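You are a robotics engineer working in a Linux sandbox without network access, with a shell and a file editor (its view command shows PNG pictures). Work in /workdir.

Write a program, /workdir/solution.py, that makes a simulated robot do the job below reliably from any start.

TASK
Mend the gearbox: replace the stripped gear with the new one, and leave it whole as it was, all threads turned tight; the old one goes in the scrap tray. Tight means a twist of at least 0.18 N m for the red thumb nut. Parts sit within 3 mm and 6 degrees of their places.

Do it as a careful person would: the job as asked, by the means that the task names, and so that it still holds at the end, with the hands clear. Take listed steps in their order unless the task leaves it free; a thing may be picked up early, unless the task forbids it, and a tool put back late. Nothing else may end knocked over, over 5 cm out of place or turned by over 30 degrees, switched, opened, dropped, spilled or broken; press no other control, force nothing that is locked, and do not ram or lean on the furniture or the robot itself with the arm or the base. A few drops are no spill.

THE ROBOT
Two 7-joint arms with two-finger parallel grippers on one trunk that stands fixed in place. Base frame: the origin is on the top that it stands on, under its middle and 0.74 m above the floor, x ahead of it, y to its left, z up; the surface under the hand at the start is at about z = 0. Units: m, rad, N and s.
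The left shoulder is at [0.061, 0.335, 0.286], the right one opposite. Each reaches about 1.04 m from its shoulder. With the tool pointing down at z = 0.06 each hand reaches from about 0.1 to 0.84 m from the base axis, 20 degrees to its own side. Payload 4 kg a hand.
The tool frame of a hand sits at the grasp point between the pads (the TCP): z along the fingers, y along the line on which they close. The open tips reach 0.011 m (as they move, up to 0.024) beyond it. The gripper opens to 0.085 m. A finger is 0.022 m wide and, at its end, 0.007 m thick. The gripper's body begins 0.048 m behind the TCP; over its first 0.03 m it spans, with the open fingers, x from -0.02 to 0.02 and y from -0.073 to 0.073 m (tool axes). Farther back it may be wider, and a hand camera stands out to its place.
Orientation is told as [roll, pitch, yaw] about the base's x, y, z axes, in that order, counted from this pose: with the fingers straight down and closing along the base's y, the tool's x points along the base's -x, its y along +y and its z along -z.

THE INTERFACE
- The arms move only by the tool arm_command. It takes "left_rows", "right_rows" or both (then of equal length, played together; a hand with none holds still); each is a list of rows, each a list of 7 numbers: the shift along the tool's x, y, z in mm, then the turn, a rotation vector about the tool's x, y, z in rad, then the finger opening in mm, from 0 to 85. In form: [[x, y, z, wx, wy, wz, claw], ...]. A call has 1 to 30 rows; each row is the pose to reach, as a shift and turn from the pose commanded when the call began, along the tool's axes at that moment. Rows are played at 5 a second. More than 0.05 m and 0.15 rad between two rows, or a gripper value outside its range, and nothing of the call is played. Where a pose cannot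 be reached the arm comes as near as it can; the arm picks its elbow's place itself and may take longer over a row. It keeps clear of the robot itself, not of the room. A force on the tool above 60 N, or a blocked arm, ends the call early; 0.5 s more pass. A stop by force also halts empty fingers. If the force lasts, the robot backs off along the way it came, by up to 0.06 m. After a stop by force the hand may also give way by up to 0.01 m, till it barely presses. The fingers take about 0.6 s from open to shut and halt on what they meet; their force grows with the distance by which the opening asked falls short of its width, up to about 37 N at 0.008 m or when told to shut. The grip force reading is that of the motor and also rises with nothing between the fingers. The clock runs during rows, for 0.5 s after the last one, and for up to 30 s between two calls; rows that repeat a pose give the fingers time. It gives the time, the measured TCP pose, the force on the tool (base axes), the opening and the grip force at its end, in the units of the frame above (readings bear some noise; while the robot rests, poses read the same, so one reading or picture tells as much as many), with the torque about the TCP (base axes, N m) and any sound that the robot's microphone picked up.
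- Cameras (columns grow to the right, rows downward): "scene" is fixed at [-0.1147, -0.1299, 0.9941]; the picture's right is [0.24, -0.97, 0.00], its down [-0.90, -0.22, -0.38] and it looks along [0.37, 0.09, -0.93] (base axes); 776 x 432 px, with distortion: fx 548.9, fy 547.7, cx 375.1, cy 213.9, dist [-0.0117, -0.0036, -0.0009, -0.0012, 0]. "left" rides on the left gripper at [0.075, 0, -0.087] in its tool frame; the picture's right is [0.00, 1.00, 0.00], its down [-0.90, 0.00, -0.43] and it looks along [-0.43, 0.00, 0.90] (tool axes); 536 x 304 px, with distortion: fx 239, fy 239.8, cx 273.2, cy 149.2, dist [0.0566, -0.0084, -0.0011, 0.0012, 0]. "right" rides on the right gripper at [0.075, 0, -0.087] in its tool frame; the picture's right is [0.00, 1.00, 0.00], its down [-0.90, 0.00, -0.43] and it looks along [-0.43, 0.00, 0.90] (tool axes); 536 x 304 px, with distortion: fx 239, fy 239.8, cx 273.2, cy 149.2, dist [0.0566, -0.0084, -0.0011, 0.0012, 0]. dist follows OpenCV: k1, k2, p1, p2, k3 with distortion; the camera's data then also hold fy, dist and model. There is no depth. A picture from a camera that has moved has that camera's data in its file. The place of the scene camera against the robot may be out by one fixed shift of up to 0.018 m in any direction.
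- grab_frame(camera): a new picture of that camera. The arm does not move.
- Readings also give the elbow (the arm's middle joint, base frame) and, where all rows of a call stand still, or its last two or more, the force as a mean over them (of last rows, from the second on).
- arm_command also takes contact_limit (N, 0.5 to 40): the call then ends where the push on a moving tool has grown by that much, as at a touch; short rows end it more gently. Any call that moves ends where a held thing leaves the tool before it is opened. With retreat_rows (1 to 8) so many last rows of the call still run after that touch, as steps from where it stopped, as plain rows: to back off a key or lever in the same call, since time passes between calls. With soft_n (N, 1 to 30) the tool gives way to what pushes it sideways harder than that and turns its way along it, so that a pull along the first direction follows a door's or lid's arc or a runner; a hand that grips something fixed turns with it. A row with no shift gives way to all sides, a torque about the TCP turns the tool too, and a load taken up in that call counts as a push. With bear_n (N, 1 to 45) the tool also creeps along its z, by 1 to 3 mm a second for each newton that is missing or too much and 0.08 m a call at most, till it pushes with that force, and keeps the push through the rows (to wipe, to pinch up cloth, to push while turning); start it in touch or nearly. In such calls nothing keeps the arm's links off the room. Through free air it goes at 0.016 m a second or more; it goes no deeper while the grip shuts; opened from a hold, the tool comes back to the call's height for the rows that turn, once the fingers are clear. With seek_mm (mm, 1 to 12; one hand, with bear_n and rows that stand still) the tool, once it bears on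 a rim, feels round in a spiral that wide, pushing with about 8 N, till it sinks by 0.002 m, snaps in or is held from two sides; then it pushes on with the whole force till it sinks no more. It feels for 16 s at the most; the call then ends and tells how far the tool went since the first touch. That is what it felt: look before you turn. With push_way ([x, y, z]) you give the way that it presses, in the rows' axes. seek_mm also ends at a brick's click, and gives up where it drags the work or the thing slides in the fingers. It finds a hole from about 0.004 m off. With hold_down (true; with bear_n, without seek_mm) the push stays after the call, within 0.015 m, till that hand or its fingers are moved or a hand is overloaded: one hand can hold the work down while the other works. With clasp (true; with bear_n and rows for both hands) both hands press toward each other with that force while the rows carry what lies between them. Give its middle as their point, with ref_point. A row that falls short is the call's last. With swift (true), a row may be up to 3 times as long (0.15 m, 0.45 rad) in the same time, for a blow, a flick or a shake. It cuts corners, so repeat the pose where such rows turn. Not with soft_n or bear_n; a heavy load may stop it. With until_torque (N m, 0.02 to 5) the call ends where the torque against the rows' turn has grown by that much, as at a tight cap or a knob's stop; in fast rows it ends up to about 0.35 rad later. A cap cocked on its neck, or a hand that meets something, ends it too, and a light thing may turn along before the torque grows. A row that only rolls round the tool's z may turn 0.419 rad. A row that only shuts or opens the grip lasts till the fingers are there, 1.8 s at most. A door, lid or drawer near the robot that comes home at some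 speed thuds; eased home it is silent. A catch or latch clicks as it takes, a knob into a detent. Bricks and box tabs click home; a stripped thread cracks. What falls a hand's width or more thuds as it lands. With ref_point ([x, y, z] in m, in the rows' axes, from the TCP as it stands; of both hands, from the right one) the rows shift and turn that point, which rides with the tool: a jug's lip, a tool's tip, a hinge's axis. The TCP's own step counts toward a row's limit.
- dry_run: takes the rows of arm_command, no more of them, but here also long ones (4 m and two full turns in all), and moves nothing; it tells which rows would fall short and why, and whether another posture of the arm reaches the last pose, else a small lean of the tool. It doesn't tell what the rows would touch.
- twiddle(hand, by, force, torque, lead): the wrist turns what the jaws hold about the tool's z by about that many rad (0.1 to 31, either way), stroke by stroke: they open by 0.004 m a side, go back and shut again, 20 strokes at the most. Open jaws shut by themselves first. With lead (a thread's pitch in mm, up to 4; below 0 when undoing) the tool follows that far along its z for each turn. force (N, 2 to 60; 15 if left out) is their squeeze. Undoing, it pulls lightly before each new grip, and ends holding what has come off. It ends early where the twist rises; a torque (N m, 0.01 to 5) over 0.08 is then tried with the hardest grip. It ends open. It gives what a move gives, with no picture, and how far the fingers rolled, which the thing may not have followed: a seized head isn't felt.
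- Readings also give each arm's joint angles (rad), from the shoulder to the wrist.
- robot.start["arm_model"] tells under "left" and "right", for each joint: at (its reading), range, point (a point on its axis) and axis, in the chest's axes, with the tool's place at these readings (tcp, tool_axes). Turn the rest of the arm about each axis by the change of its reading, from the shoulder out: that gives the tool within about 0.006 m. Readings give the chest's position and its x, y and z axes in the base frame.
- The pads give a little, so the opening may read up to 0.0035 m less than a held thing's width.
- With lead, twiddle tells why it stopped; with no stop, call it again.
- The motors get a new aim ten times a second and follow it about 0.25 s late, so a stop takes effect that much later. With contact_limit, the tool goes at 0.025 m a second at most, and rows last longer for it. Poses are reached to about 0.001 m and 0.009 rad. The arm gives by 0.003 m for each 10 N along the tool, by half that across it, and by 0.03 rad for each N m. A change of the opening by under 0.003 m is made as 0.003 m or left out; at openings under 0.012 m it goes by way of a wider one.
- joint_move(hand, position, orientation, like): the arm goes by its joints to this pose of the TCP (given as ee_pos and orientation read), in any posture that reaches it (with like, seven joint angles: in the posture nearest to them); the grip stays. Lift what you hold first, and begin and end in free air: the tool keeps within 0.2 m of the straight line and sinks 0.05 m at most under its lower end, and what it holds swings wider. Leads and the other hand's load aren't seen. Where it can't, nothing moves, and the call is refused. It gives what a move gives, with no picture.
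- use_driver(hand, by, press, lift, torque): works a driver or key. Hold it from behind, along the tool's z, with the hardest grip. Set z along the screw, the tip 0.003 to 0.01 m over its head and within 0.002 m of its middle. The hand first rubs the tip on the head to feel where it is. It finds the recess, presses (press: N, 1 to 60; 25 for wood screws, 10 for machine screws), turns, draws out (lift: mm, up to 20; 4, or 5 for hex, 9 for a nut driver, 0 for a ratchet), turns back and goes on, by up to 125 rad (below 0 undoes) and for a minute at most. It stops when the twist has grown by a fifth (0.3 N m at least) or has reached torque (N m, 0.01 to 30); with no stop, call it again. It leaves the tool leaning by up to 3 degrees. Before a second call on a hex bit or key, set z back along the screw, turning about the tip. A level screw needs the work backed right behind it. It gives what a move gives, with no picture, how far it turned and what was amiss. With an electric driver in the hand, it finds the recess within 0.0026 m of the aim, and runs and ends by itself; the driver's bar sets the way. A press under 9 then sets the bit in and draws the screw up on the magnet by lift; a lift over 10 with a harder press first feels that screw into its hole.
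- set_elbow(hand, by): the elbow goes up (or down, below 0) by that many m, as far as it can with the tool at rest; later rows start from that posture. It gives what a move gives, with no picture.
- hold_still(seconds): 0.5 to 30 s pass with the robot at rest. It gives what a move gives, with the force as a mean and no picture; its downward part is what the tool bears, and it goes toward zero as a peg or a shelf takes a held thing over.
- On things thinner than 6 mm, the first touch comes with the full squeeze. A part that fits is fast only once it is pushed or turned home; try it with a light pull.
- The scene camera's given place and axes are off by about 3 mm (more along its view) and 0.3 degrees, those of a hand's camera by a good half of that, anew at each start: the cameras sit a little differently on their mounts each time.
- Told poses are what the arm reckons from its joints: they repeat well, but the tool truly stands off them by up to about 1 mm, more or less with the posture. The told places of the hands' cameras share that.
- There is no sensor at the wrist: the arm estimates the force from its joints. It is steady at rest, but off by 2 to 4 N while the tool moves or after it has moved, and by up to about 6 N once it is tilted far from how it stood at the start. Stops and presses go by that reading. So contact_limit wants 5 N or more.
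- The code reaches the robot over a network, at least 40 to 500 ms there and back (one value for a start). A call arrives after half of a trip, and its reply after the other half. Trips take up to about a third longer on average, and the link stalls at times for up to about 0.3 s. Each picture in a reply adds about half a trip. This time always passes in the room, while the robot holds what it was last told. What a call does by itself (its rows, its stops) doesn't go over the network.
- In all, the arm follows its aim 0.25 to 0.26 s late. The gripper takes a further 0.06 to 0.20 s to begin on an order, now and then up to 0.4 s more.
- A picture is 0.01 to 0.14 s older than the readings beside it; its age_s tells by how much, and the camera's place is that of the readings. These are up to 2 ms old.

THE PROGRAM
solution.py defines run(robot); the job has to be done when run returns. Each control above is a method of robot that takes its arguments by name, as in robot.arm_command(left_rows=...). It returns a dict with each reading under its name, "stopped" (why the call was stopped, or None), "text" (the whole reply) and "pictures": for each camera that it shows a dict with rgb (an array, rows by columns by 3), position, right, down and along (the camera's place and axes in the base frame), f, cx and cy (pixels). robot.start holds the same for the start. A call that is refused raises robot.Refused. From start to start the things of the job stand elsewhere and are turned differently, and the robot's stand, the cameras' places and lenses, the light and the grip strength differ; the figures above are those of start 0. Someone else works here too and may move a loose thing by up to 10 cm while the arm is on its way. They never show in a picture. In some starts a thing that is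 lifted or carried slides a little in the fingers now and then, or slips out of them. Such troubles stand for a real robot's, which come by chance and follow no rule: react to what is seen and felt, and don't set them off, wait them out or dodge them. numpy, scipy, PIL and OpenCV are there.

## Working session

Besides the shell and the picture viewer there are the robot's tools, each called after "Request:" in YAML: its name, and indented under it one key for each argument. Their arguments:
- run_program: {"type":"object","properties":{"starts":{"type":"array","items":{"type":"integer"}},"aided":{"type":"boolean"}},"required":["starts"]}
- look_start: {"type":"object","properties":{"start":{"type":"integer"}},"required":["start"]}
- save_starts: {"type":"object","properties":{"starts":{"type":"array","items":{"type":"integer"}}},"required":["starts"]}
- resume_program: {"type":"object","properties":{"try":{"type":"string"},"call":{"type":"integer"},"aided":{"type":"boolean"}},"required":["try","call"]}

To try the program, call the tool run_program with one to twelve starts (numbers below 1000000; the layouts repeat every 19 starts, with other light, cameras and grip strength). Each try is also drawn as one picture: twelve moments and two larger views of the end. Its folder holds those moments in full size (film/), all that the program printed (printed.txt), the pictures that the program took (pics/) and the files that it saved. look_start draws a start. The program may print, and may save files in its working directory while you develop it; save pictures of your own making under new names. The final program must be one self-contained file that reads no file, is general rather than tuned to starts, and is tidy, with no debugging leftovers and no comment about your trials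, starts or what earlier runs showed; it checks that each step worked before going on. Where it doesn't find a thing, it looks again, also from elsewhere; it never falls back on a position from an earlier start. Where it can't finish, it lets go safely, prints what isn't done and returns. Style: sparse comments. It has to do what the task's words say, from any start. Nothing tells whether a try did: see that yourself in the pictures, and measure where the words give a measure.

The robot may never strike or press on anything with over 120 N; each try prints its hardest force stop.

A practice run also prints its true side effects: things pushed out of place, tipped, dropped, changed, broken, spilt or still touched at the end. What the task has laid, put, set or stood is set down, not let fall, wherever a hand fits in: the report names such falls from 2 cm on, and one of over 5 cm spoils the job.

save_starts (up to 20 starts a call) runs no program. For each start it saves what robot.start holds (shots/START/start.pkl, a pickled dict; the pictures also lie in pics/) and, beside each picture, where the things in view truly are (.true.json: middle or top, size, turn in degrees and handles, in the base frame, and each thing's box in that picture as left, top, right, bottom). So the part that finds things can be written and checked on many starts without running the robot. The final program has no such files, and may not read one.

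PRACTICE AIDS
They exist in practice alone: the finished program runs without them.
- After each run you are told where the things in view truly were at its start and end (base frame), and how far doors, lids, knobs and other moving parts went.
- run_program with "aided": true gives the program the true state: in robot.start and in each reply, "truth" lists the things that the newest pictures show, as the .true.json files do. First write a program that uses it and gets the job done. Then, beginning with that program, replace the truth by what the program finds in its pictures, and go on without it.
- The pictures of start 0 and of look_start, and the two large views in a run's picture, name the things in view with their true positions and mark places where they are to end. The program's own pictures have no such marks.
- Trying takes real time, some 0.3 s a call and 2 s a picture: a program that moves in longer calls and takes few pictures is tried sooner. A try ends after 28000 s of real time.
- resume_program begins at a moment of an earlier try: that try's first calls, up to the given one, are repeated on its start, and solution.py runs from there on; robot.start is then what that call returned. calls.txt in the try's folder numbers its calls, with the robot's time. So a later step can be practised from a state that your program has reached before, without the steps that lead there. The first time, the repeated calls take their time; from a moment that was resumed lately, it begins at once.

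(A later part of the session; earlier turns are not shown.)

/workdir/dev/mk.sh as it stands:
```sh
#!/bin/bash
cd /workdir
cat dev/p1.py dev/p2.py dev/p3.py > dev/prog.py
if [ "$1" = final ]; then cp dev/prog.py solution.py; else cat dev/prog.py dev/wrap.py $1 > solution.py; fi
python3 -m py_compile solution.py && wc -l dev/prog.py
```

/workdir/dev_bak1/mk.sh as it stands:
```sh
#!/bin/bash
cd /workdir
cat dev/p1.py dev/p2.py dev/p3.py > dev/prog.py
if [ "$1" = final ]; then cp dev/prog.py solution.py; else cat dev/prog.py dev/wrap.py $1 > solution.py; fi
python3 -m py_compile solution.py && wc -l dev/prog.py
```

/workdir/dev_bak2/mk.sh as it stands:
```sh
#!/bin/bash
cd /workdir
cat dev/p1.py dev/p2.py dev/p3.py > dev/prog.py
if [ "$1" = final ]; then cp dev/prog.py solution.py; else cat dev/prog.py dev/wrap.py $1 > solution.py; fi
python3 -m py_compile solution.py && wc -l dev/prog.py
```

Request:
run_program:
  starts: [200,201,202,203,204,205,206,207,208,209]

```text
start 200: the program ran to its end; ended at 946 s after 469 calls; force stops 0; side effects: none; picture: runs/043_start200/film.png
truly, at the start (base frame, m): steel pinion middle [0.19, -0.057, 0.024], turned -77.0 degrees; drive gear middle [0.19, -0.122, 0.024], turned -84.0 degrees; gearbox cover middle [0.19, -0.095, 0.028], turned -90.0 degrees; red thumb nut middle [0.19, -0.027, 0.05], turned -90.0 degrees; stripped gear middle [0.19, -0.084, 0.024], turned -90.0 degrees; scrap tray top [0.178, -0.291, 0.004], turned -96.0 degrees; leaflet middle [0.386, -0.194, 0.133], turned -98.0 degrees; scrap tray middle [0.178, -0.291, 0.011], turned -96.0 degrees; gear pack middle [0.207, -0.49, 0.01], turned 7.0 degrees
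truly, at the end (base frame, m): steel pinion middle [0.19, -0.057, 0.024], turned -77.0 degrees; drive gear middle [0.19, -0.122, 0.024], turned -83.0 degrees; new gear middle [0.19, -0.084, 0.024], turned 138.0 degrees; gearbox cover middle [0.19, -0.096, 0.027], turned -90.0 degrees; red thumb nut middle [0.19, -0.027, 0.05], turned -58.0 degrees; red thumb nut middle [0.19, -0.163, 0.05], turned -71.0 degrees; stripped gear middle [0.176, -0.291, 0.014], turned -27.0 degrees; scrap tray top [0.178, -0.291, 0.004], turned -96.0 degrees; leaflet middle [0.386, -0.194, 0.133], turned -98.0 degrees; red card box back wall middle [0.213, -0.705, 0.002], turned to -0.0 degrees (shut 90.0, open 0.0); red card box lid middle [0.29, -0.705, 0.002], turned to -0.0 degrees (shut 90.0, open 0.0); red card box middle [0.13, -0.705, 0.002], turned -90.0 degrees; red card box left back ear middle [0.212, -0.598, 0.002], turned to 0.0 degrees (shut 90.0, open 0.0); red card box right back ear middle [0.212, -0.812, 0.002], turned to 0.0 degrees (shut 90.0, open 0.0); red card box left lid wing middle [0.292, -0.608, 0.002], turned to 0.0 degrees (shut 90.0, open 0.0); red card box right lid wing middle [0.292, -0.802, 0.002], turned to 0.0 degrees (shut 90.0, open 0.0)
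truly, parts that move: red card box back wall turns from 90 (shut) to 0 (open) degrees: -0 at the start, -0 to -0 on the way, -0 at the end; red card box lid turns from 90 (shut) to 0 (open) degrees: -0 at the start, -0 to -0 on the way, -0 at the end; red card box left back ear turns from 90 (shut) to 0 (open) degrees: 0 at the start, 0 to 0 on the way, 0 at the end; red card box right back ear turns from 90 (shut) to 0 (open) degrees: 0 at the start, 0 to 0 on the way, 0 at the end; red card box left lid wing turns from 90 (shut) to 0 (open) degrees: 0 at the start, 0 to 0 on the way, 0 at the end; red card box right lid wing turns from 90 (shut) to 0 (open) degrees: 0 at the start, 0 to 0 on the way, 0 at the end; red card box left side turns from 90 (shut) to 0 (open) degrees: 0 at the start, 0 to 0 on the way, 0 at the end; red card box lid flap turns from 90 (shut) to 0 (open) degrees: 0 at the start, 0 to 0 on the way, 0 at the end
the cover slipped out; trying again
The gearbox is mended.

start 201: the program ran to its end; ended at 916 s after 422 calls; force stops 0; side effects: none; picture: runs/043_start201/film.png
truly, at the start (base frame, m): steel pinion middle [0.14, -0.007, 0.024], turned -77.0 degrees; drive gear middle [0.14, -0.072, 0.024], turned -84.0 degrees; new gear middle [0.261, 0.122, 0.01], turned 145.0 degrees; gearbox cover middle [0.14, -0.045, 0.028], turned -90.0 degrees; red thumb nut middle [0.14, 0.023, 0.05], turned -90.0 degrees; red thumb nut middle [0.14, -0.113, 0.05], turned -90.0 degrees; stripped gear middle [0.14, -0.034, 0.024], turned -90.0 degrees; scrap tray top [-0.001, -0.197, 0.004], turned -79.0 degrees; leaflet middle [0.303, -0.158, 0.133], turned -91.0 degrees; gear pack middle [0.157, -0.44, 0.01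], turned 7.0 degrees
truly, at the end (base frame, m): steel pinion middle [0.14, -0.007, 0.024], turned -90.0 degrees; drive gear middle [0.14, -0.073, 0.024], turned -77.0 degrees; new gear middle [0.14, -0.034, 0.024], turned 19.0 degrees; gearbox cover middle [0.141, -0.046, 0.027], turned -90.0 degrees; red thumb nut middle [0.14, 0.023, 0.05], turned -69.0 degrees; red thumb nut middle [0.14, -0.113, 0.05], turned -67.0 degrees; stripped gear middle [-0.001, -0.198, 0.014], turned -156.0 degrees; scrap tray top [-0.001, -0.197, 0.004], turned -79.0 degrees; leaflet middle [0.303, -0.158, 0.133], turned -91.0 degrees; red card box lid middle [0.24, -0.655, 0.002], turned to -0.0 degrees (shut 90.0, open 0.0); red card box right lid wing middle [0.242, -0.752, 0.002], turned to 0.0 degrees (shut 90.0, open 0.0); leaflet middle [0.474, -0.655, 0.133], turned -90.0 degrees; red card box back wall middle [0.163, -0.655, 0.002], turned to -0.0 degrees (shut 90.0, open 0.0); red card box right back ear middle [0.162, -0.762, 0.002], turned to 0.0 degrees (shut 90.0, open 0.0); red card box lid flap middle [0.312, -0.655, 0.002], turned to 0.0 degrees (shut 90.0, open 0.0); red card box left lid wing middle [0.242, -0.558, 0.002], turned to 0.0 degrees (shut 90.0, open 0.0)
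truly, parts that move: red card box lid turns from 90 (shut) to 0 (open) degrees: -0 at the start, -0 to -0 on the way, -0 at the end; red card box right lid wing turns from 90 (shut) to 0 (open) degrees: 0 at the start, 0 to 0 on the way, 0 at the end; red card box back wall turns from 90 (shut) to 0 (open) degrees: -0 at the start, -0 to -0 on the way, -0 at the end; red card box right back ear turns from 90 (shut) to 0 (open) degrees: 0 at the start, 0 to 0 on the way, 0 at the end; red card box lid flap turns from 90 (shut) to 0 (open) degrees: 0 at the start, 0 to 0 on the way, 0 at the end; red card box left lid wing turns from 90 (shut) to 0 (open) degrees: 0 at the start, 0 to 0 on the way, 0 at the end; red card box left back ear turns from 90 (shut) to 0 (open) degrees: 0 at the start, 0 to 0 on the way, 0 at the end; red card box left side turns from 90 (shut) to 0 (open) degrees: 0 at the start, 0 to 0 on the way, 0 at the end
The gearbox is mended.

start 202: the program ran to its end; ended at 814 s after 352 calls; force stops 0; side effects: none; picture: runs/043_start202/film.png
truly, at the start (base frame, m): steel pinion middle [0.14, -0.007, 0.024], turned -77.0 degrees; drive gear middle [0.14, -0.072, 0.024], turned -84.0 degrees; gearbox cover middle [0.14, -0.045, 0.028], turned -90.0 degrees; red thumb nut middle [0.14, 0.023, 0.05], turned -90.0 degrees; red thumb nut middle [0.14, -0.113, 0.05], turned -90.0 degrees; stripped gear middle [0.14, -0.034, 0.024], turned -90.0 degrees; scrap tray top [-0.003, -0.153, 0.004], turned -128.0 degrees; leaflet middle [0.304, -0.137, 0.133], turned -88.0 degrees
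truly, at the end (base frame, m): steel pinion middle [0.14, -0.007, 0.024], turned -84.0 degrees; drive gear middle [0.14, -0.073, 0.024], turned -89.0 degrees; gearbox cover middle [0.288, 0.179, 0.016], turned 0.0 degrees; red thumb nut middle [0.131, -0.175, 0.008], turned -105.0 degrees; red thumb nut middle [0.145, -0.219, 0.008], turned -81.0 degrees; stripped gear middle [0.001, -0.155, 0.014], turned -119.0 degrees; scrap tray top [-0.003, -0.153, 0.004], turned -128.0 degrees; leaflet middle [0.304, -0.137, 0.133], turned -88.0 degrees; red card box lid middle [0.24, -0.655, 0.002], turned to -0.0 degrees (shut 90.0, open 0.0); red card box right lid wing middle [0.242, -0.752, 0.002], turned to 0.0 degrees (shut 90.0, open 0.0); leaflet middle [0.474, -0.655, 0.133], turned -90.0 degrees; red card box back wall middle [0.163, -0.655, 0.002], turned to -0.0 degrees (shut 90.0, open 0.0); red card box right back ear middle [0.162, -0.762, 0.002], turned to 0.0 degrees (shut 90.0, open 0.0); red card box lid flap middle [0.312, -0.655, 0.002], turned to 0.0 degrees (shut 90.0, open 0.0); red card box left lid wing middle [0.242, -0.558, 0.002], turned to 0.0 degrees (shut 90.0, open 0.0); red card box middle [0.081, -0.655, 0.002], turned -90.0 degrees
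truly, parts that move: red card box left lid wing turns from 90 (shut) to 0 (open) degrees: 0 at the start, 0 to 0 on the way, 0 at the end; red card box lid turns from 90 (shut) to 0 (open) degrees: -0 at the start, -0 to -0 on the way, -0 at the end; red card box back wall turns from 90 (shut) to 0 (open) degrees: -0 at the start, -0 to -0 on the way, -0 at the end; red card box left back ear turns from 90 (shut) to 0 (open) degrees: 0 at the start, 0 to 0 on the way, 0 at the end; red card box left side turns from 90 (shut) to 0 (open) degrees: 0 at the start, 0 to 0 on the way, 0 at the end; red card box lid flap turns from 90 (shut) to 0 (open) degrees: 0 at the start, 0 to 0 on the way, 0 at the end; red card box right lid wing turns from 90 (shut) to 0 (open) degrees: 0 at the start, 0 to 0 on the way, 0 at the end; red card box right back ear turns from 90 (shut) to 0 (open) degrees: 0 at the start, 0 to 0 on the way, 0 at the end
the new gear is not where it was; trying again
Stopped: there is no room to look at the new gear. Not done: fitting the new gear, putting the cover on, tightening the first nut, tightening the second nut.

start 203: the program ran to its end; ended at 869 s after 411 calls; force stops 0; side effects: none; picture: runs/043_start203/film.png
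truly, at the start (base frame, m): steel pinion middle [0.19, -0.057, 0.024], turned -77.0 degrees; drive gear middle [0.19, -0.122, 0.024], turned -84.0 degrees; new gear middle [0.265, 0.064, 0.01], turned 101.0 degrees; gearbox cover middle [0.19, -0.095, 0.028], turned -90.0 degrees; red thumb nut middle [0.19, -0.027, 0.05], turned -90.0 degrees; red thumb nut middle [0.19, -0.163, 0.05], turned -90.0 degrees; stripped gear middle [0.19, -0.084, 0.024], turned -90.0 degrees; leaflet middle [0.451, -0.179, 0.133], turned -103.0 degrees; scrap tray middle [0.207, -0.293, 0.011], turned -29.0 degrees; gear pack middle [0.207, -0.49, 0.01], turned 7.0 degrees; red card box left lid wing middle [0.292, -0.608, 0.002], turned to 0.0 degrees (shut 90.0, open 0.0); leaflet middle [0.524, -0.705, 0.133], turned -90.0 degrees; motor pack middle [0.112, -0.49, 0.012], turned -6.0 degrees; red card box lid flap middle [0.362, -0.705, 0.002], turned to 0.0 degrees (shut 90.0, open 0.0); red card box lid middle [0.29, -0.705, 0.002], turned to -0.0 degrees (shut 90.0, open 0.0)
truly, at the end (base frame, m): steel pinion middle [0.19, -0.057, 0.024], turned -85.0 degrees; drive gear middle [0.19, -0.122, 0.024], turned -87.0 degrees; new gear middle [0.19, -0.084, 0.024], turned 59.0 degrees; gearbox cover middle [0.19, -0.095, 0.027], turned -90.0 degrees; red thumb nut middle [0.19, -0.027, 0.05], turned -52.0 degrees; red thumb nut middle [0.19, -0.163, 0.05], turned -75.0 degrees; stripped gear middle [0.207, -0.294, 0.014], turned -77.0 degrees; scrap tray top [0.207, -0.293, 0.004], turned -29.0 degrees; red card box back wall middle [0.213, -0.705, 0.002], turned to -0.0 degrees (shut 90.0, open 0.0); red card box lid middle [0.29, -0.705, 0.002], turned to -0.0 degrees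 (shut 90.0, open 0.0); red card box middle [0.131, -0.705, 0.002], turned -90.0 degrees; red card box left back ear middle [0.212, -0.598, 0.002], turned to 0.0 degrees (shut 90.0, open 0.0); leaflet middle [0.451, -0.179, 0.133], turned -103.0 degrees; red card box right back ear middle [0.212, -0.812, 0.002], turned to 0.0 degrees (shut 90.0, open 0.0); red card box left lid wing middle [0.292, -0.608, 0.002], turned to 0.0 degrees (shut 90.0, open 0.0); red card box right lid wing middle [0.292, -0.802, 0.002], turned to 0.0 degrees (shut 90.0, open 0.0)
truly, parts that move: red card box left lid wing turns from 90 (shut) to 0 (open) degrees: 0 at the start, 0 to 0 on the way, 0 at the end; red card box lid flap turns from 90 (shut) to 0 (open) degrees: 0 at the start, 0 to 0 on the way, 0 at the end; red card box lid turns from 90 (shut) to 0 (open) degrees: -0 at the start, -0 to -0 on the way, -0 at the end; red card box back wall turns from 90 (shut) to 0 (open) degrees: -0 at the start, -0 to -0 on the way, -0 at the end; red card box left back ear turns from 90 (shut) to 0 (open) degrees: 0 at the start, 0 to 0 on the way, 0 at the end; red card box right back ear turns from 90 (shut) to 0 (open) degrees: 0 at the start, 0 to 0 on the way, 0 at the end; red card box right lid wing turns from 90 (shut) to 0 (open) degrees: 0 at the start, 0 to 0 on the way, 0 at the end
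The gearbox is mended.

start 204: the program ran to its end; ended at 923 s after 429 calls; force stops 0; side effects: none; picture: runs/043_start204/film.png
truly, at the start (base frame, m): gearbox cover middle [0.19, -0.095, 0.028], turned -90.0 degrees; red thumb nut middle [0.19, -0.027, 0.05], turned -90.0 degrees; red thumb nut middle [0.19, -0.163, 0.05], turned -90.0 degrees; scrap tray top [0.211, -0.278, 0.004], turned 32.0 degrees; leaflet middle [0.423, -0.183, 0.133], turned -86.0 degrees; leaflet middle [0.524, -0.705, 0.133], turned -90.0 degrees; red card box left lid wing middle [0.292, -0.608, 0.002], turned to 0.0 degrees (shut 90.0, open 0.0); red card box left back ear middle [0.212, -0.598, 0.002], turned to 0.0 degrees (shut 90.0, open 0.0); red card box lid flap middle [0.362, -0.705, 0.002], turned to 0.0 degrees (shut 90.0, open 0.0); red card box lid middle [0.29, -0.705, 0.002], turned to -0.0 degrees (shut 90.0, open 0.0); scrap tray middle [0.211, -0.278, 0.011], turned 32.0 degrees; motor pack middle [0.112, -0.49, 0.012], turned -6.0 degrees; red card box left side middle [0.131, -0.598, 0.002], turned to 0.0 degrees (shut 90.0, open 0.0); red card box back wall middle [0.213, -0.705, 0.002], turned to -0.0 degrees (shut 90.0, open 0.0)
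truly, at the end (base frame, m): steel pinion middle [0.19, -0.057, 0.024], turned -76.0 degrees; drive gear middle [0.19, -0.122, 0.024], turned -81.0 degrees; new gear middle [0.19, -0.085, 0.024], turned 68.0 degrees; gearbox cover middle [0.191, -0.096, 0.027], turned -90.0 degrees; red thumb nut middle [0.19, -0.027, 0.05], turned -56.0 degrees; red thumb nut middle [0.19, -0.163, 0.05], turned -70.0 degrees; stripped gear middle [0.212, -0.278, 0.014], turned -76.0 degrees; scrap tray top [0.211, -0.278, 0.004], turned 32.0 degrees; red card box back wall middle [0.213, -0.705, 0.002], turned to -0.0 degrees (shut 90.0, open 0.0); leaflet middle [0.423, -0.183, 0.133], turned -86.0 degrees; red card box lid middle [0.29, -0.705, 0.002], turned to -0.0 degrees (shut 90.0, open 0.0); red card box middle [0.131, -0.705, 0.002], turned -90.0 degrees; red card box left back ear middle [0.212, -0.598, 0.002], turned to 0.0 degrees (shut 90.0, open 0.0); red card box right back ear middle [0.212, -0.812, 0.002], turned to 0.0 degrees (shut 90.0, open 0.0); red card box left lid wing middle [0.292, -0.608, 0.002], turned to 0.0 degrees (shut 90.0, open 0.0); red card box right lid wing middle [0.292, -0.802, 0.002], turned to 0.0 degrees (shut 90.0, open 0.0)
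truly, parts that move: red card box left lid wing turns from 90 (shut) to 0 (open) degrees: 0 at the start, 0 to 0 on the way, 0 at the end; red card box left back ear turns from 90 (shut) to 0 (open) degrees: 0 at the start, 0 to 0 on the way, 0 at the end; red card box lid flap turns from 90 (shut) to 0 (open) degrees: 0 at the start, 0 to 0 on the way, 0 at the end; red card box lid turns from 90 (shut) to 0 (open) degrees: -0 at the start, -0 to -0 on the way, -0 at the end; red card box left side turns from 90 (shut) to 0 (open) degrees: 0 at the start, 0 to 0 on the way, 0 at the end; red card box back wall turns from 90 (shut) to 0 (open) degrees: -0 at the start, -0 to -0 on the way, -0 at the end; red card box right back ear turns from 90 (shut) to 0 (open) degrees: 0 at the start, 0 to 0 on the way, 0 at the end; red card box right lid wing turns from 90 (shut) to 0 (open) degrees: 0 at the start, 0 to 0 on the way, 0 at the end
something is in the way of the cover; trying again
The gearbox is mended.

start 205: the program ran to its end; ended at 804 s after 410 calls; force stops 0; side effects: none; picture: runs/043_start205/film.png
truly, at the start (base frame, m): steel pinion middle [0.19, -0.057, 0.024], turned -77.0 degrees; drive gear middle [0.19, -0.122, 0.024], turned -84.0 degrees; new gear middle [0.288, -0.162, 0.01], turned -158.0 degrees; gearbox cover middle [0.19, -0.095, 0.028], turned -90.0 degrees; red thumb nut middle [0.19, -0.027, 0.05], turned -90.0 degrees; red thumb nut middle [0.19, -0.163, 0.05], turned -90.0 degrees; stripped gear middle [0.19, -0.084, 0.024], turned -90.0 degrees; scrap tray top [0.206, -0.267, 0.004], turned -173.0 degrees; leaflet middle [0.437, -0.128, 0.133], turned -94.0 degrees; leaflet middle [0.524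, -0.705, 0.133], turned -90.0 degrees; red card box left lid wing middle [0.292, -0.608, 0.002], turned to 0.0 degrees (shut 90.0, open 0.0); red card box lid flap middle [0.362, -0.705, 0.002], turned to 0.0 degrees (shut 90.0, open 0.0)
truly, at the end (base frame, m): steel pinion middle [0.19, -0.057, 0.024], turned -76.0 degrees; drive gear middle [0.19, -0.122, 0.024], turned -83.0 degrees; new gear middle [0.19, -0.084, 0.024], turned 169.0 degrees; gearbox cover middle [0.19, -0.096, 0.027], turned -90.0 degrees; red thumb nut middle [0.19, -0.027, 0.05], turned -51.0 degrees; red thumb nut middle [0.19, -0.163, 0.05], turned -74.0 degrees; stripped gear middle [0.209, -0.267, 0.014], turned -76.0 degrees; scrap tray top [0.206, -0.267, 0.004], turned -173.0 degrees; leaflet middle [0.437, -0.128, 0.133], turned -94.0 degrees; red card box back wall middle [0.213, -0.705, 0.002], turned to -0.0 degrees (shut 90.0, open 0.0); red card box lid middle [0.29, -0.705, 0.002], turned to -0.0 degrees (shut 90.0, open 0.0); red card box middle [0.131, -0.705, 0.002], turned -90.0 degrees; red card box left back ear middle [0.212, -0.598, 0.002], turned to 0.0 degrees (shut 90.0, open 0.0); red card box right back ear middle [0.212, -0.812, 0.002], turned to 0.0 degrees (shut 90.0, open 0.0); red card box left lid wing middle [0.292, -0.608, 0.002], turned to 0.0 degrees (shut 90.0, open 0.0); red card box right lid wing middle [0.292, -0.802, 0.002], turned to 0.0 degrees (shut 90.0, open 0.0)
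truly, parts that move: red card box left lid wing turns from 90 (shut) to 0 (open) degrees: 0 at the start, 0 to 0 on the way, 0 at the end; red card box lid flap turns from 90 (shut) to 0 (open) degrees: 0 at the start, 0 to 0 on the way, 0 at the end; red card box back wall turns from 90 (shut) to 0 (open) degrees: -0 at the start, -0 to -0 on the way, -0 at the end; red card box lid turns from 90 (shut) to 0 (open) degrees: -0 at the start, -0 to -0 on the way, -0 at the end; red card box right back ear turns from 90 (shut) to 0 (open) degrees: 0 at the start, 0 to 0 on the way, 0 at the end; red card box right lid wing turns from 90 (shut) to 0 (open) degrees: 0 at the start, 0 to 0 on the way, 0 at the end; red card box left side turns from 90 (shut) to 0 (open) degrees: 0 at the start, 0 to 0 on the way, 0 at the end; red card box left front ear turns from 90 (shut) to 0 (open) degrees: -0 at the start, -0 to -0 on the way, -0 at the end
The gearbox is mended.

start 206: the program ran to its end; ended at 840 s after 418 calls; force stops 0; side effects: none; picture: runs/043_start206/film.png
truly, at the start (base frame, m): steel pinion middle [0.19, -0.057, 0.024], turned -77.0 degrees; drive gear middle [0.19, -0.122, 0.024], turned -84.0 degrees; new gear middle [0.158, 0.066, 0.01], turned -160.0 degrees; gearbox cover middle [0.19, -0.095, 0.028], turned -90.0 degrees; red thumb nut middle [0.19, -0.027, 0.05], turned -90.0 degrees; red thumb nut middle [0.19, -0.163, 0.05], turned -90.0 degrees; stripped gear middle [0.19, -0.084, 0.024], turned -90.0 degrees; scrap tray top [0.196, -0.304, 0.004], turned -100.0 degrees; leaflet middle [0.433, -0.069, 0.133], turned -108.0 degrees; leaflet middle [0.524, -0.705, 0.133], turned -90.0 degrees; red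 card box left lid wing middle [0.292, -0.608, 0.002], turned to 0.0 degrees (shut 90.0, open 0.0); red card box lid flap middle [0.362, -0.705, 0.002], turned to 0.0 degrees (shut 90.0, open 0.0); red card box lid middle [0.29, -0.705, 0.002], turned to -0.0 degrees (shut 90.0, open 0.0); gear pack middle [0.207, -0.49, 0.01], turned 7.0 degrees; red card box left back ear middle [0.212, -0.598, 0.002], turned to 0.0 degrees (shut 90.0, open 0.0)
truly, at the end (base frame, m): steel pinion middle [0.19, -0.057, 0.024], turned -81.0 degrees; drive gear middle [0.19, -0.123, 0.024], turned -85.0 degrees; new gear middle [0.19, -0.085, 0.024], turned 174.0 degrees; gearbox cover middle [0.19, -0.096, 0.027], turned -90.0 degrees; red thumb nut middle [0.19, -0.027, 0.05], turned -55.0 degrees; red thumb nut middle [0.19, -0.163, 0.05], turned -73.0 degrees; stripped gear middle [0.198, -0.306, 0.014], turned -78.0 degrees; scrap tray top [0.196, -0.304, 0.004], turned -100.0 degrees; leaflet middle [0.433, -0.069, 0.133], turned -108.0 degrees; red card box back wall middle [0.213, -0.705, 0.002], turned to -0.0 degrees (shut 90.0, open 0.0); red card box lid middle [0.29, -0.705, 0.002], turned to -0.0 degrees (shut 90.0, open 0.0); red card box middle [0.13, -0.705, 0.002], turned -90.0 degrees; red card box left back ear middle [0.212, -0.598, 0.002], turned to 0.0 degrees (shut 90.0, open 0.0); red card box right back ear middle [0.212, -0.812, 0.002], turned to 0.0 degrees (shut 90.0, open 0.0); red card box left lid wing middle [0.292, -0.608, 0.002], turned to 0.0 degrees (shut 90.0, open 0.0); red card box right lid wing middle [0.292, -0.802, 0.002], turned to 0.0 degrees (shut 90.0, open 0.0)
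truly, parts that move: red card box left lid wing turns from 90 (shut) to 0 (open) degrees: 0 at the start, 0 to 0 on the way, 0 at the end; red card box lid flap turns from 90 (shut) to 0 (open) degrees: 0 at the start, 0 to 0 on the way, 0 at the end; red card box lid turns from 90 (shut) to 0 (open) degrees: -0 at the start, -0 to -0 on the way, -0 at the end; red card box left back ear turns from 90 (shut) to 0 (open) degrees: 0 at the start, 0 to 0 on the way, 0 at the end; red card box back wall turns from 90 (shut) to 0 (open) degrees: -0 at the start, -0 to -0 on the way, -0 at the end; red card box right back ear turns from 90 (shut) to 0 (open) degrees: 0 at the start, 0 to 0 on the way, 0 at the end; red card box right lid wing turns from 90 (shut) to 0 (open) degrees: 0 at the start, 0 to 0 on the way, 0 at the end; red card box left side turns from 90 (shut) to 0 (open) degrees: 0 at the start, 0 to 0 on the way, 0 at the end
The gearbox is mended.

start 207: the program ran to its end; ended at 825 s after 426 calls; force stops 0; side effects: none; picture: runs/043_start207/film.png
truly, at the start (base frame, m): steel pinion middle [0.19, -0.057, 0.024], turned -77.0 degrees; drive gear middle [0.19, -0.122, 0.024], turned -84.0 degrees; new gear middle [0.11, -0.024, 0.01], turned 153.0 degrees; gearbox cover middle [0.19, -0.095, 0.028], turned -90.0 degrees; red thumb nut middle [0.19, -0.027, 0.05], turned -90.0 degrees; red thumb nut middle [0.19, -0.163, 0.05], turned -90.0 degrees; stripped gear middle [0.19, -0.084, 0.024], turned -90.0 degrees; scrap tray top [0.172, -0.277, 0.004], turned -84.0 degrees; leaflet middle [0.445, -0.079, 0.133], turned -108.0 degrees; leaflet middle [0.524, -0.705, 0.133], turned -90.0 degrees; red card box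 left lid wing middle [0.292, -0.608, 0.002], turned to 0.0 degrees (shut 90.0, open 0.0); gear pack middle [0.207, -0.49, 0.01], turned 7.0 degrees; red card box lid flap middle [0.362, -0.705, 0.002], turned to 0.0 degrees (shut 90.0, open 0.0); red card box lid middle [0.29, -0.705, 0.002], turned to -0.0 degrees (shut 90.0, open 0.0); red card box back wall middle [0.213, -0.705, 0.002], turned to -0.0 degrees (shut 90.0, open 0.0); red card box left side middle [0.131, -0.598, 0.002], turned to 0.0 degrees (shut 90.0, open 0.0)
truly, at the end (base frame, m): steel pinion middle [0.19, -0.057, 0.024], turned -78.0 degrees; drive gear middle [0.19, -0.122, 0.024], turned -84.0 degrees; new gear middle [0.19, -0.085, 0.024], turned 77.0 degrees; gearbox cover middle [0.19, -0.096, 0.027], turned -90.0 degrees; red thumb nut middle [0.19, -0.027, 0.05], turned -54.0 degrees; red thumb nut middle [0.19, -0.163, 0.05], turned -70.0 degrees; stripped gear middle [0.173, -0.277, 0.014], turned -14.0 degrees; scrap tray top [0.172, -0.277, 0.004], turned -84.0 degrees; leaflet middle [0.445, -0.079, 0.133], turned -108.0 degrees; red card box back wall middle [0.213, -0.705, 0.002], turned to -0.0 degrees (shut 90.0, open 0.0); red card box lid middle [0.29, -0.705, 0.002], turned to -0.0 degrees (shut 90.0, open 0.0); red card box middle [0.131, -0.705, 0.002], turned -90.0 degrees; red card box left back ear middle [0.212, -0.598, 0.002], turned to 0.0 degrees (shut 90.0, open 0.0); red card box right back ear middle [0.212, -0.812, 0.002], turned to 0.0 degrees (shut 90.0, open 0.0); red card box left lid wing middle [0.292, -0.608, 0.002], turned to 0.0 degrees (shut 90.0, open 0.0); red card box right lid wing middle [0.292, -0.802, 0.002], turned to 0.0 degrees (shut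 90.0, open 0.0)
truly, parts that move: red card box left lid wing turns from 90 (shut) to 0 (open) degrees: 0 at the start, 0 to 0 on the way, 0 at the end; red card box lid flap turns from 90 (shut) to 0 (open) degrees: 0 at the start, 0 to 0 on the way, 0 at the end; red card box lid turns from 90 (shut) to 0 (open) degrees: -0 at the start, -0 to -0 on the way, -0 at the end; red card box back wall turns from 90 (shut) to 0 (open) degrees: -0 at the start, -0 to -0 on the way, -0 at the end; red card box left side turns from 90 (shut) to 0 (open) degrees: 0 at the start, 0 to 0 on the way, 0 at the end; red card box right back ear turns from 90 (shut) to 0 (open) degrees: 0 at the start, 0 to 0 on the way, 0 at the end; red card box right lid wing turns from 90 (shut) to 0 (open) degrees: 0 at the start, 0 to 0 on the way, 0 at the end; red card box left front ear turns from 90 (shut) to 0 (open) degrees: -0 at the start, -0 to -0 on the way, -0 at the end
The gearbox is mended.

start 208: the program ran to its end; ended at 855 s after 449 calls; force stops 0; side effects: none; picture: runs/043_start208/film.png
truly, at the start (base frame, m): steel pinion middle [0.19, -0.007, 0.024], turned -77.0 degrees; drive gear middle [0.19, -0.072, 0.024], turned -84.0 degrees; new gear middle [0.131, 0.112, 0.01], turned 9.0 degrees; gearbox cover middle [0.19, -0.045, 0.028], turned -90.0 degrees; red thumb nut middle [0.19, 0.023, 0.05], turned -90.0 degrees; red thumb nut middle [0.19, -0.113, 0.05], turned -90.0 degrees; stripped gear middle [0.19, -0.034, 0.024], turned -90.0 degrees; leaflet middle [0.438, -0.115, 0.133], turned -80.0 degrees; leaflet middle [0.524, -0.655, 0.133], turned -90.0 degrees
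truly, at the end (base frame, m): steel pinion middle [0.19, -0.007, 0.024], turned -77.0 degrees; drive gear middle [0.19, -0.072, 0.024], turned -84.0 degrees; new gear middle [0.19, -0.035, 0.024], turned -8.0 degrees; gearbox cover middle [0.19, -0.046, 0.027], turned -90.0 degrees; red thumb nut middle [0.19, 0.023, 0.05], turned -58.0 degrees; red thumb nut middle [0.19, -0.113, 0.05], turned -85.0 degrees; stripped gear middle [0.07, -0.141, 0.014], turned -89.0 degrees; scrap tray top [0.07, -0.139, 0.004], turned -61.0 degrees; leaflet middle [0.438, -0.115, 0.133], turned -80.0 degrees; red card box back wall middle [0.213, -0.655, 0.002], turned to -0.0 degrees (shut 90.0, open 0.0); red card box right back ear middle [0.212, -0.762, 0.002], turned to 0.0 degrees (shut 90.0, open 0.0); red card box lid middle [0.29, -0.655, 0.002], turned to -0.0 degrees (shut 90.0, open 0.0); red card box right lid wing middle [0.292, -0.752, 0.002], turned to 0.0 degrees (shut 90.0, open 0.0); red card box middle [0.131, -0.655, 0.002], turned -90.0 degrees; red card box right side middle [0.131, -0.762, 0.002], turned to 0.0 degrees (shut 90.0, open 0.0); red card box lid flap middle [0.362, -0.655, 0.002], turned to 0.0 degrees (shut 90.0, open 0.0)
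truly, parts that move: red card box lid turns from 90 (shut) to 0 (open) degrees: -0 at the start, -0 to -0 on the way, -0 at the end; red card box lid flap turns from 90 (shut) to 0 (open) degrees: 0 at the start, 0 to 0 on the way, 0 at the end; red card box back wall turns from 90 (shut) to 0 (open) degrees: -0 at the start, -0 to -0 on the way, -0 at the end; red card box right back ear turns from 90 (shut) to 0 (open) degrees: 0 at the start, 0 to 0 on the way, 0 at the end; red card box right lid wing turns from 90 (shut) to 0 (open) degrees: 0 at the start, 0 to 0 on the way, 0 at the end; red card box right side turns from 90 (shut) to 0 (open) degrees: 0 at the start, 0 to 0 on the way, 0 at the end
something is in the way of the cover; trying again
The gearbox is mended.

start 209: the program ran to its end; ended at 929 s after 466 calls; force stops 0; side effects: none; picture: runs/043_start209/film.png
truly, at the start (base frame, m): steel pinion middle [0.19, -0.007, 0.024], turned -77.0 degrees; drive gear middle [0.19, -0.072, 0.024], turned -84.0 degrees; gearbox cover middle [0.19, -0.045, 0.028], turned -90.0 degrees; red thumb nut middle [0.19, 0.023, 0.05], turned -90.0 degrees; red thumb nut middle [0.19, -0.113, 0.05], turned -90.0 degrees; stripped gear middle [0.19, -0.034, 0.024], turned -90.0 degrees; leaflet middle [0.411, -0.157, 0.133], turned -105.0 degrees; scrap tray middle [0.188, -0.22, 0.011], turned -98.0 degrees; gear pack middle [0.207, -0.44, 0.01], turned 7.0 degrees; red card box left lid wing middle [0.292, -0.558, 0.002], turned to 0.0 degrees (shut 90.0, open 0.0); motor pack middle [0.112, -0.44, 0.012], turned -6.0 degrees
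truly, at the end (base frame, m): steel pinion middle [0.19, -0.007, 0.024], turned -74.0 degrees; drive gear middle [0.19, -0.072, 0.024], turned -81.0 degrees; new gear middle [0.19, -0.034, 0.024], turned -161.0 degrees; gearbox cover middle [0.191, -0.046, 0.027], turned -90.0 degrees; red thumb nut middle [0.19, 0.023, 0.05], turned -44.0 degrees; red thumb nut middle [0.19, -0.113, 0.05], turned -76.0 degrees; stripped gear middle [0.19, -0.223, 0.014], turned -77.0 degrees; scrap tray top [0.188, -0.22, 0.004], turned -98.0 degrees; leaflet middle [0.411, -0.157, 0.133], turned -105.0 degrees; red card box back wall middle [0.213, -0.655, 0.002], turned to -0.0 degrees (shut 90.0, open 0.0); red card box right back ear middle [0.212, -0.762, 0.002], turned to 0.0 degrees (shut 90.0, open 0.0); red card box lid middle [0.29, -0.655, 0.002], turned to -0.0 degrees (shut 90.0, open 0.0); red card box right lid wing middle [0.292, -0.752, 0.002], turned to 0.0 degrees (shut 90.0, open 0.0); red card box middle [0.131, -0.655, 0.002], turned -90.0 degrees; red card box right side middle [0.131, -0.762, 0.002], turned to 0.0 degrees (shut 90.0, open 0.0); red card box lid flap middle [0.362, -0.655, 0.002], turned to 0.0 degrees (shut 90.0, open 0.0)
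truly, parts that move: red card box left lid wing turns from 90 (shut) to 0 (open) degrees: 0 at the start, 0 to 0 on the way, 0 at the end; red card box back wall turns from 90 (shut) to 0 (open) degrees: -0 at the start, -0 to -0 on the way, -0 at the end; red card box right back ear turns from 90 (shut) to 0 (open) degrees: 0 at the start, 0 to 0 on the way, 0 at the end; red card box lid turns from 90 (shut) to 0 (open) degrees: -0 at the start, -0 to -0 on the way, -0 at the end; red card box right lid wing turns from 90 (shut) to 0 (open) degrees: 0 at the start, 0 to 0 on the way, 0 at the end; red card box right side turns from 90 (shut) to 0 (open) degrees: 0 at the start, 0 to 0 on the way, 0 at the end; red card box lid flap turns from 90 (shut) to 0 (open) degrees: 0 at the start, 0 to 0 on the way, 0 at the end; red card box left back ear turns from 90 (shut) to 0 (open) degrees: 0 at the start, 0 to 0 on the way, 0 at the end
the cover slipped out; trying again
The gearbox is mended.
```

View /workdir/runs/043_start202/film.png

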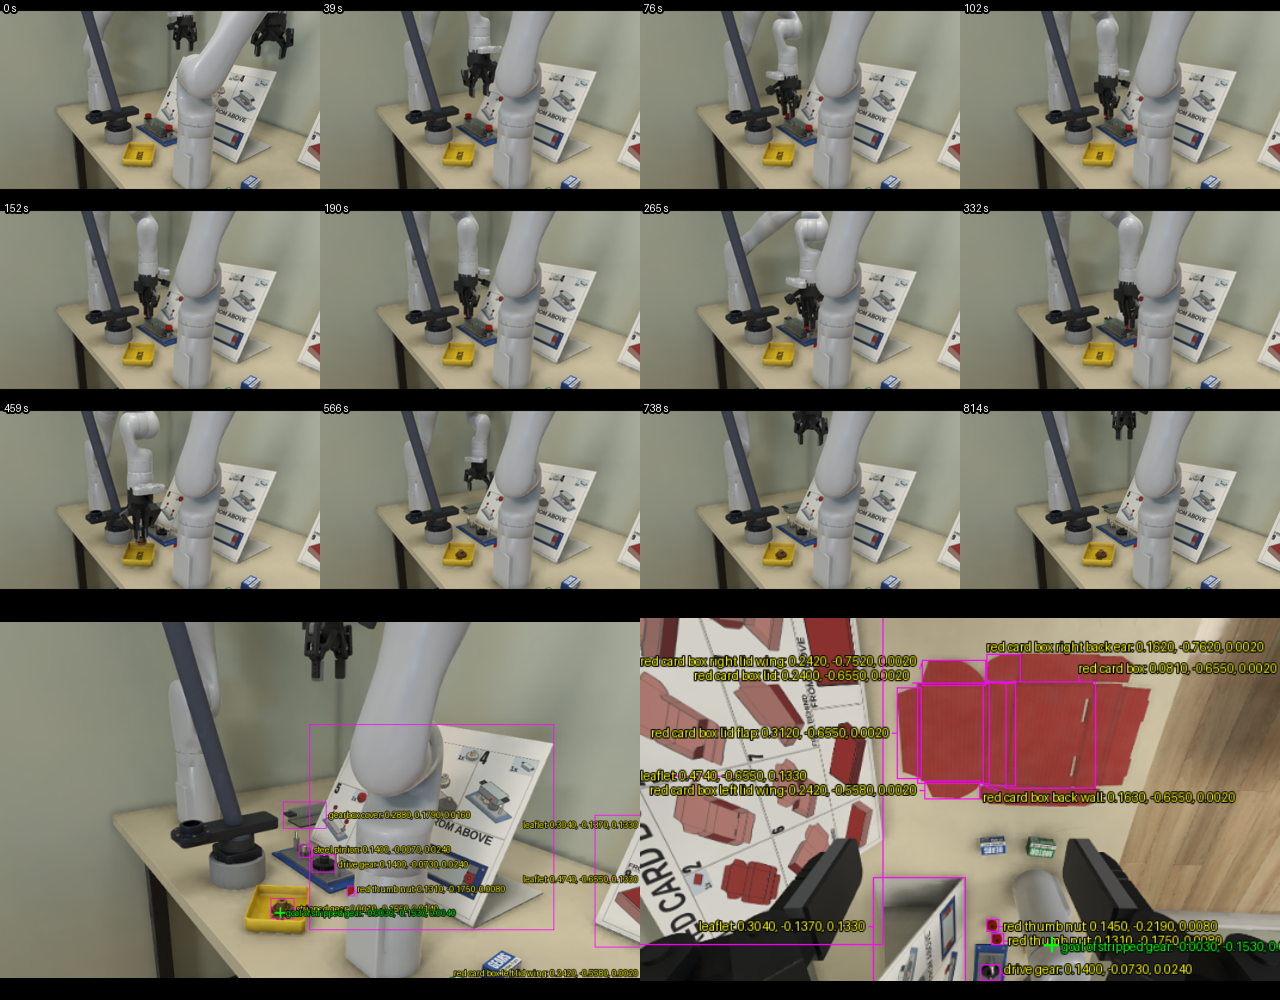

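```bash
cd /workdir; tail -75 runs/043_start202/calls.txt | cut -c1-170; ls runs/043_start202/pics | grep png | tail -14; grep -h "new gear middle" -o runs/041_start12/*.txt | head -2; grep "new gear" runs/041_start12/log.txt | head -5 | cut -c1-200
```

```text
278 663.1 s grab_frame
279 663.8 s dry_run
280 668.2 s arm_command
281 668.6 s grab_frame
282 674.0 s arm_command
283 679.2 s arm_command
284 679.8 s grab_frame
285 682.0 s arm_command
286 682.4 s grab_frame
287 685.3 s arm_command
288 685.8 s grab_frame
289 692.6 s dry_run
290 698.8 s arm_command
291 704.3 s arm_command
292 705.8 s arm_command
293 706.3 s grab_frame
294 707.1 s dry_run
295 711.4 s arm_command
296 711.9 s grab_frame
297 712.6 s dry_run
298 717.0 s arm_command
299 718.6 s set_elbow
300 719.2 s grab_frame
301 723.9 s arm_command
302 727.4 s arm_command
303 727.9 s grab_frame
304 730.6 s arm_command
305 731.1 s grab_frame
306 734.5 s arm_command
307 734.9 s grab_frame
308 738.1 s arm_command
309 738.5 s grab_frame
310 741.4 s arm_command
311 741.8 s grab_frame
312 751.2 s dry_run
313 756.7 s arm_command
314 762.0 s arm_command
315 763.5 s arm_command
316 764.0 s grab_frame
317 764.7 s dry_run
318 769.1 s arm_command
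319 771.9 s set_elbow
320 772.3 s grab_frame
321 773.0 s dry_run
322 777.4 s arm_command
323 777.9 s grab_frame
324 790.0 s dry_run
325 790.6 s dry_run
326 791.2 s dry_run
327 791.8 s dry_run
328 792.3 s dry_run
329 792.9 s dry_run
330 793.5 s dry_run
331 794.2 s dry_run
332 794.9 s dry_run
333 795.5 s dry_run
334 796.1 s dry_run
335 796.8 s dry_run
336 797.5 s dry_run
337 798.1 s dry_run
338 798.7 s dry_run
339 799.3 s dry_run
340 800.0 s dry_run
341 800.6 s dry_run
342 801.3 s dry_run
343 801.9 s dry_run
344 802.5 s dry_run
345 803.2 s dry_run
346 803.9 s dry_run
347 804.5 s dry_run
348 805.1 s dry_run
349 805.8 s dry_run
350 807.2 s arm_command
351 809.6 s arm_command
352 814.2 s arm_command
331_left.png
333_left.png
335_left.png
341_left.png
344_left.png
348_left.png
351_left.png
353_left.png
355_left.png
358_left.png
360_left.png
365_left.png
369_left.png
373_left.png
[361 670] pick new gear -> None (array([ 0.0711,  0.1647,  1.8795,  0.038 , -0.39  ]), 0.0156) cpu 1.1
[362 670] free_place new gear -> [ 0.1    -0.175   2.3562]  cpu 0.2
[368 678] DROP new gear [ 0.092   0.1153  1.8798  0.0817 -0.39  ]
[375 687] HUNT wide new gear [0.1083 0.133  0.0106] lean 2 az -54 score 0.90 truth [([0.109, 0.133, 0.01], 149.0, 0)] err [-0.7 -0.   0.6] cpu 3.6
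[385 708] HUNT near new gear [0.1084 0.1336 0.0106] lean 2 az -86 score 0.98 truth [([0.109, 0.133, 0.01], 149.0, 0)] err [-0.6  0.6  0.6] cpu 1.9
```

```bash
cd /workdir; cat dev/mont.py | head -20; ls runs/043_start202/pics | grep png | tr '\n' ' '; grep -n grab runs/043_start202/calls.txt | tail -32 | awk '{printf "%s ",$1}'
```

```text
import sys,cv2,numpy as np
out=sys.argv[1]; cols=int(sys.argv[2]); k=float(sys.argv[3])
import os
if os.path.exists(out): os.remove(out)
ims=[cv2.imread(f) for f in sys.argv[4:]]
names=sys.argv[4:]
ims=[cv2.resize(i,None,fx=k,fy=k,interpolation=cv2.INTER_CUBIC if k>1 else cv2.INTER_AREA) for i in ims]
h=max(i.shape[0] for i in ims); w=max(i.shape[1] for i in ims)
rows=(len(ims)+cols-1)//cols
M=np.zeros((rows*h,cols*w,3),np.uint8)
for n,i in enumerate(ims):
    M[n//cols*h:n//cols*h+i.shape[0], n%cols*w:n%cols*w+i.shape[1]]=i
    cv2.putText(M,'/'.join(names[n].replace('/pics','').split('/')[-2:])[:-4],(n%cols*w+3,n//cols*h+14),0,0.45,(0,255,255),1)
cv2.imwrite(out,M)
000_left.png 000_right.png 000_scene.png 010_left.png 013_left.png 015_left.png 018_left.png 020_left.png 023_left.png 026_left.png 028_left.png 033_left.png 220_left.png 230_left.png 237_left.png 238_left.png 250_left.png 253_left.png 255_left.png 257_left.png 262_left.png 265_left.png 268_left.png 271_left.png 273_left.png 276_left.png 278_left.png 280_left.png 286_left.png 291_left.png 295_left.png 302_left.png 305_left.png 308_left.png 321_left.png 324_left.png 328_left.png 331_left.png 333_left.png 335_left.png 341_left.png 344_left.png 348_left.png 351_left.png 353_left.png 355_left.png 358_left.png 360_left.png 365_left.png 369_left.png 373_left.png 216:216 220:220 223:223 226:226 229:229 231:231 233:233 235:235 237:237 242:242 247:247 251:251 257:257 260:260 263:263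 275:275 278:278 281:281 284:284 286:286 288:288 293:293 296:296 300:300 303:303 305:305 307:307 309:309 311:311 316:316 320:320 323:323 
```

```bash
cd /workdir; P=runs/043_start202/pics; python3 dev/mont.py pics/m.png 3 1 $P/010_left.png $P/250_left.png $P/253_left.png $P/255_left.png $P/351_left.png $P/353_left.png $P/355_left.png $P/358_left.png $P/360_left.png
```

```text
(no output)
```

View /workdir/pics/m.png

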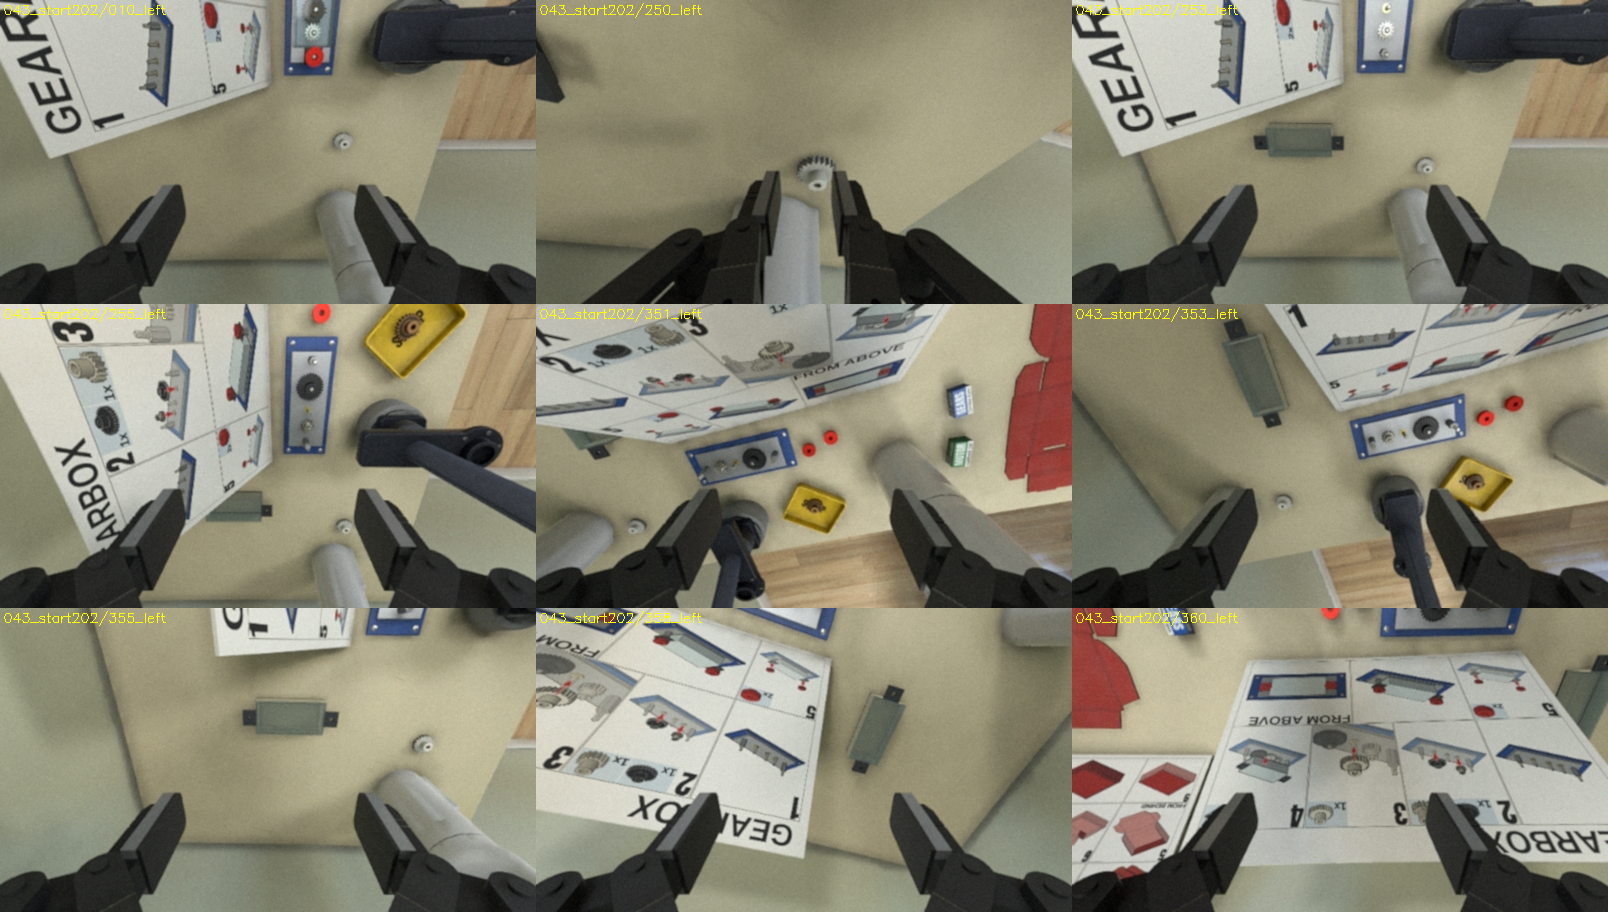

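```bash
cd /workdir; dev/mk.sh
```

```text
1532 dev/prog.py
```

Request:
run_program:
  starts: [202]
  aided: true

```text
start 202: the program ran to its end; ended at 1093 s after 470 calls; force stops 0; side effects: none; picture: runs/044_start202/film.png
truly, at the start (base frame, m): steel pinion middle [0.14, -0.007, 0.024], turned -77.0 degrees; drive gear middle [0.14, -0.072, 0.024], turned -84.0 degrees; gearbox cover middle [0.14, -0.045, 0.028], turned -90.0 degrees; red thumb nut middle [0.14, 0.023, 0.05], turned -90.0 degrees; red thumb nut middle [0.14, -0.113, 0.05], turned -90.0 degrees; stripped gear middle [0.14, -0.034, 0.024], turned -90.0 degrees; scrap tray top [-0.003, -0.153, 0.004], turned -128.0 degrees; leaflet middle [0.304, -0.137, 0.133], turned -88.0 degrees
truly, at the end (base frame, m): steel pinion middle [0.14, -0.007, 0.024], turned -77.0 degrees; drive gear middle [0.14, -0.072, 0.024], turned -84.0 degrees; new gear middle [0.14, -0.035, 0.024], turned 137.0 degrees; gearbox cover middle [0.14, -0.046, 0.027], turned -90.0 degrees; red thumb nut middle [0.14, 0.023, 0.05], turned -65.0 degrees; red thumb nut middle [0.14, -0.113, 0.05], turned -73.0 degrees; stripped gear middle [0.001, -0.155, 0.014], turned -123.0 degrees; scrap tray top [-0.003, -0.153, 0.004], turned -128.0 degrees; leaflet middle [0.304, -0.137, 0.133], turned -88.0 degrees; red card box lid middle [0.24, -0.655, 0.002], turned to -0.0 degrees (shut 90.0, open 0.0); red card box right lid wing middle [0.242, -0.752, 0.002], turned to 0.0 degrees (shut 90.0, open 0.0); red card box back wall middle [0.163, -0.655, 0.002], turned to -0.0 degrees (shut 90.0, open 0.0); leaflet middle [0.474, -0.655, 0.133], turned -90.0 degrees; red card box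 right back ear middle [0.162, -0.762, 0.002], turned to 0.0 degrees (shut 90.0, open 0.0); red card box lid flap middle [0.312, -0.655, 0.002], turned to 0.0 degrees (shut 90.0, open 0.0); red card box left lid wing middle [0.242, -0.558, 0.002], turned to 0.0 degrees (shut 90.0, open 0.0)
truly, parts that move: red card box left lid wing turns from 90 (shut) to 0 (open) degrees: 0 at the start, 0 to 0 on the way, 0 at the end; red card box lid turns from 90 (shut) to 0 (open) degrees: -0 at the start, -0 to -0 on the way, -0 at the end; red card box right lid wing turns from 90 (shut) to 0 (open) degrees: 0 at the start, 0 to 0 on the way, 0 at the end; red card box back wall turns from 90 (shut) to 0 (open) degrees: -0 at the start, -0 to -0 on the way, -0 at the end; red card box right back ear turns from 90 (shut) to 0 (open) degrees: 0 at the start, 0 to 0 on the way, 0 at the end; red card box lid flap turns from 90 (shut) to 0 (open) degrees: 0 at the start, 0 to 0 on the way, 0 at the end
The gearbox is mended.
elbow y max 0.351 cpu 14
```

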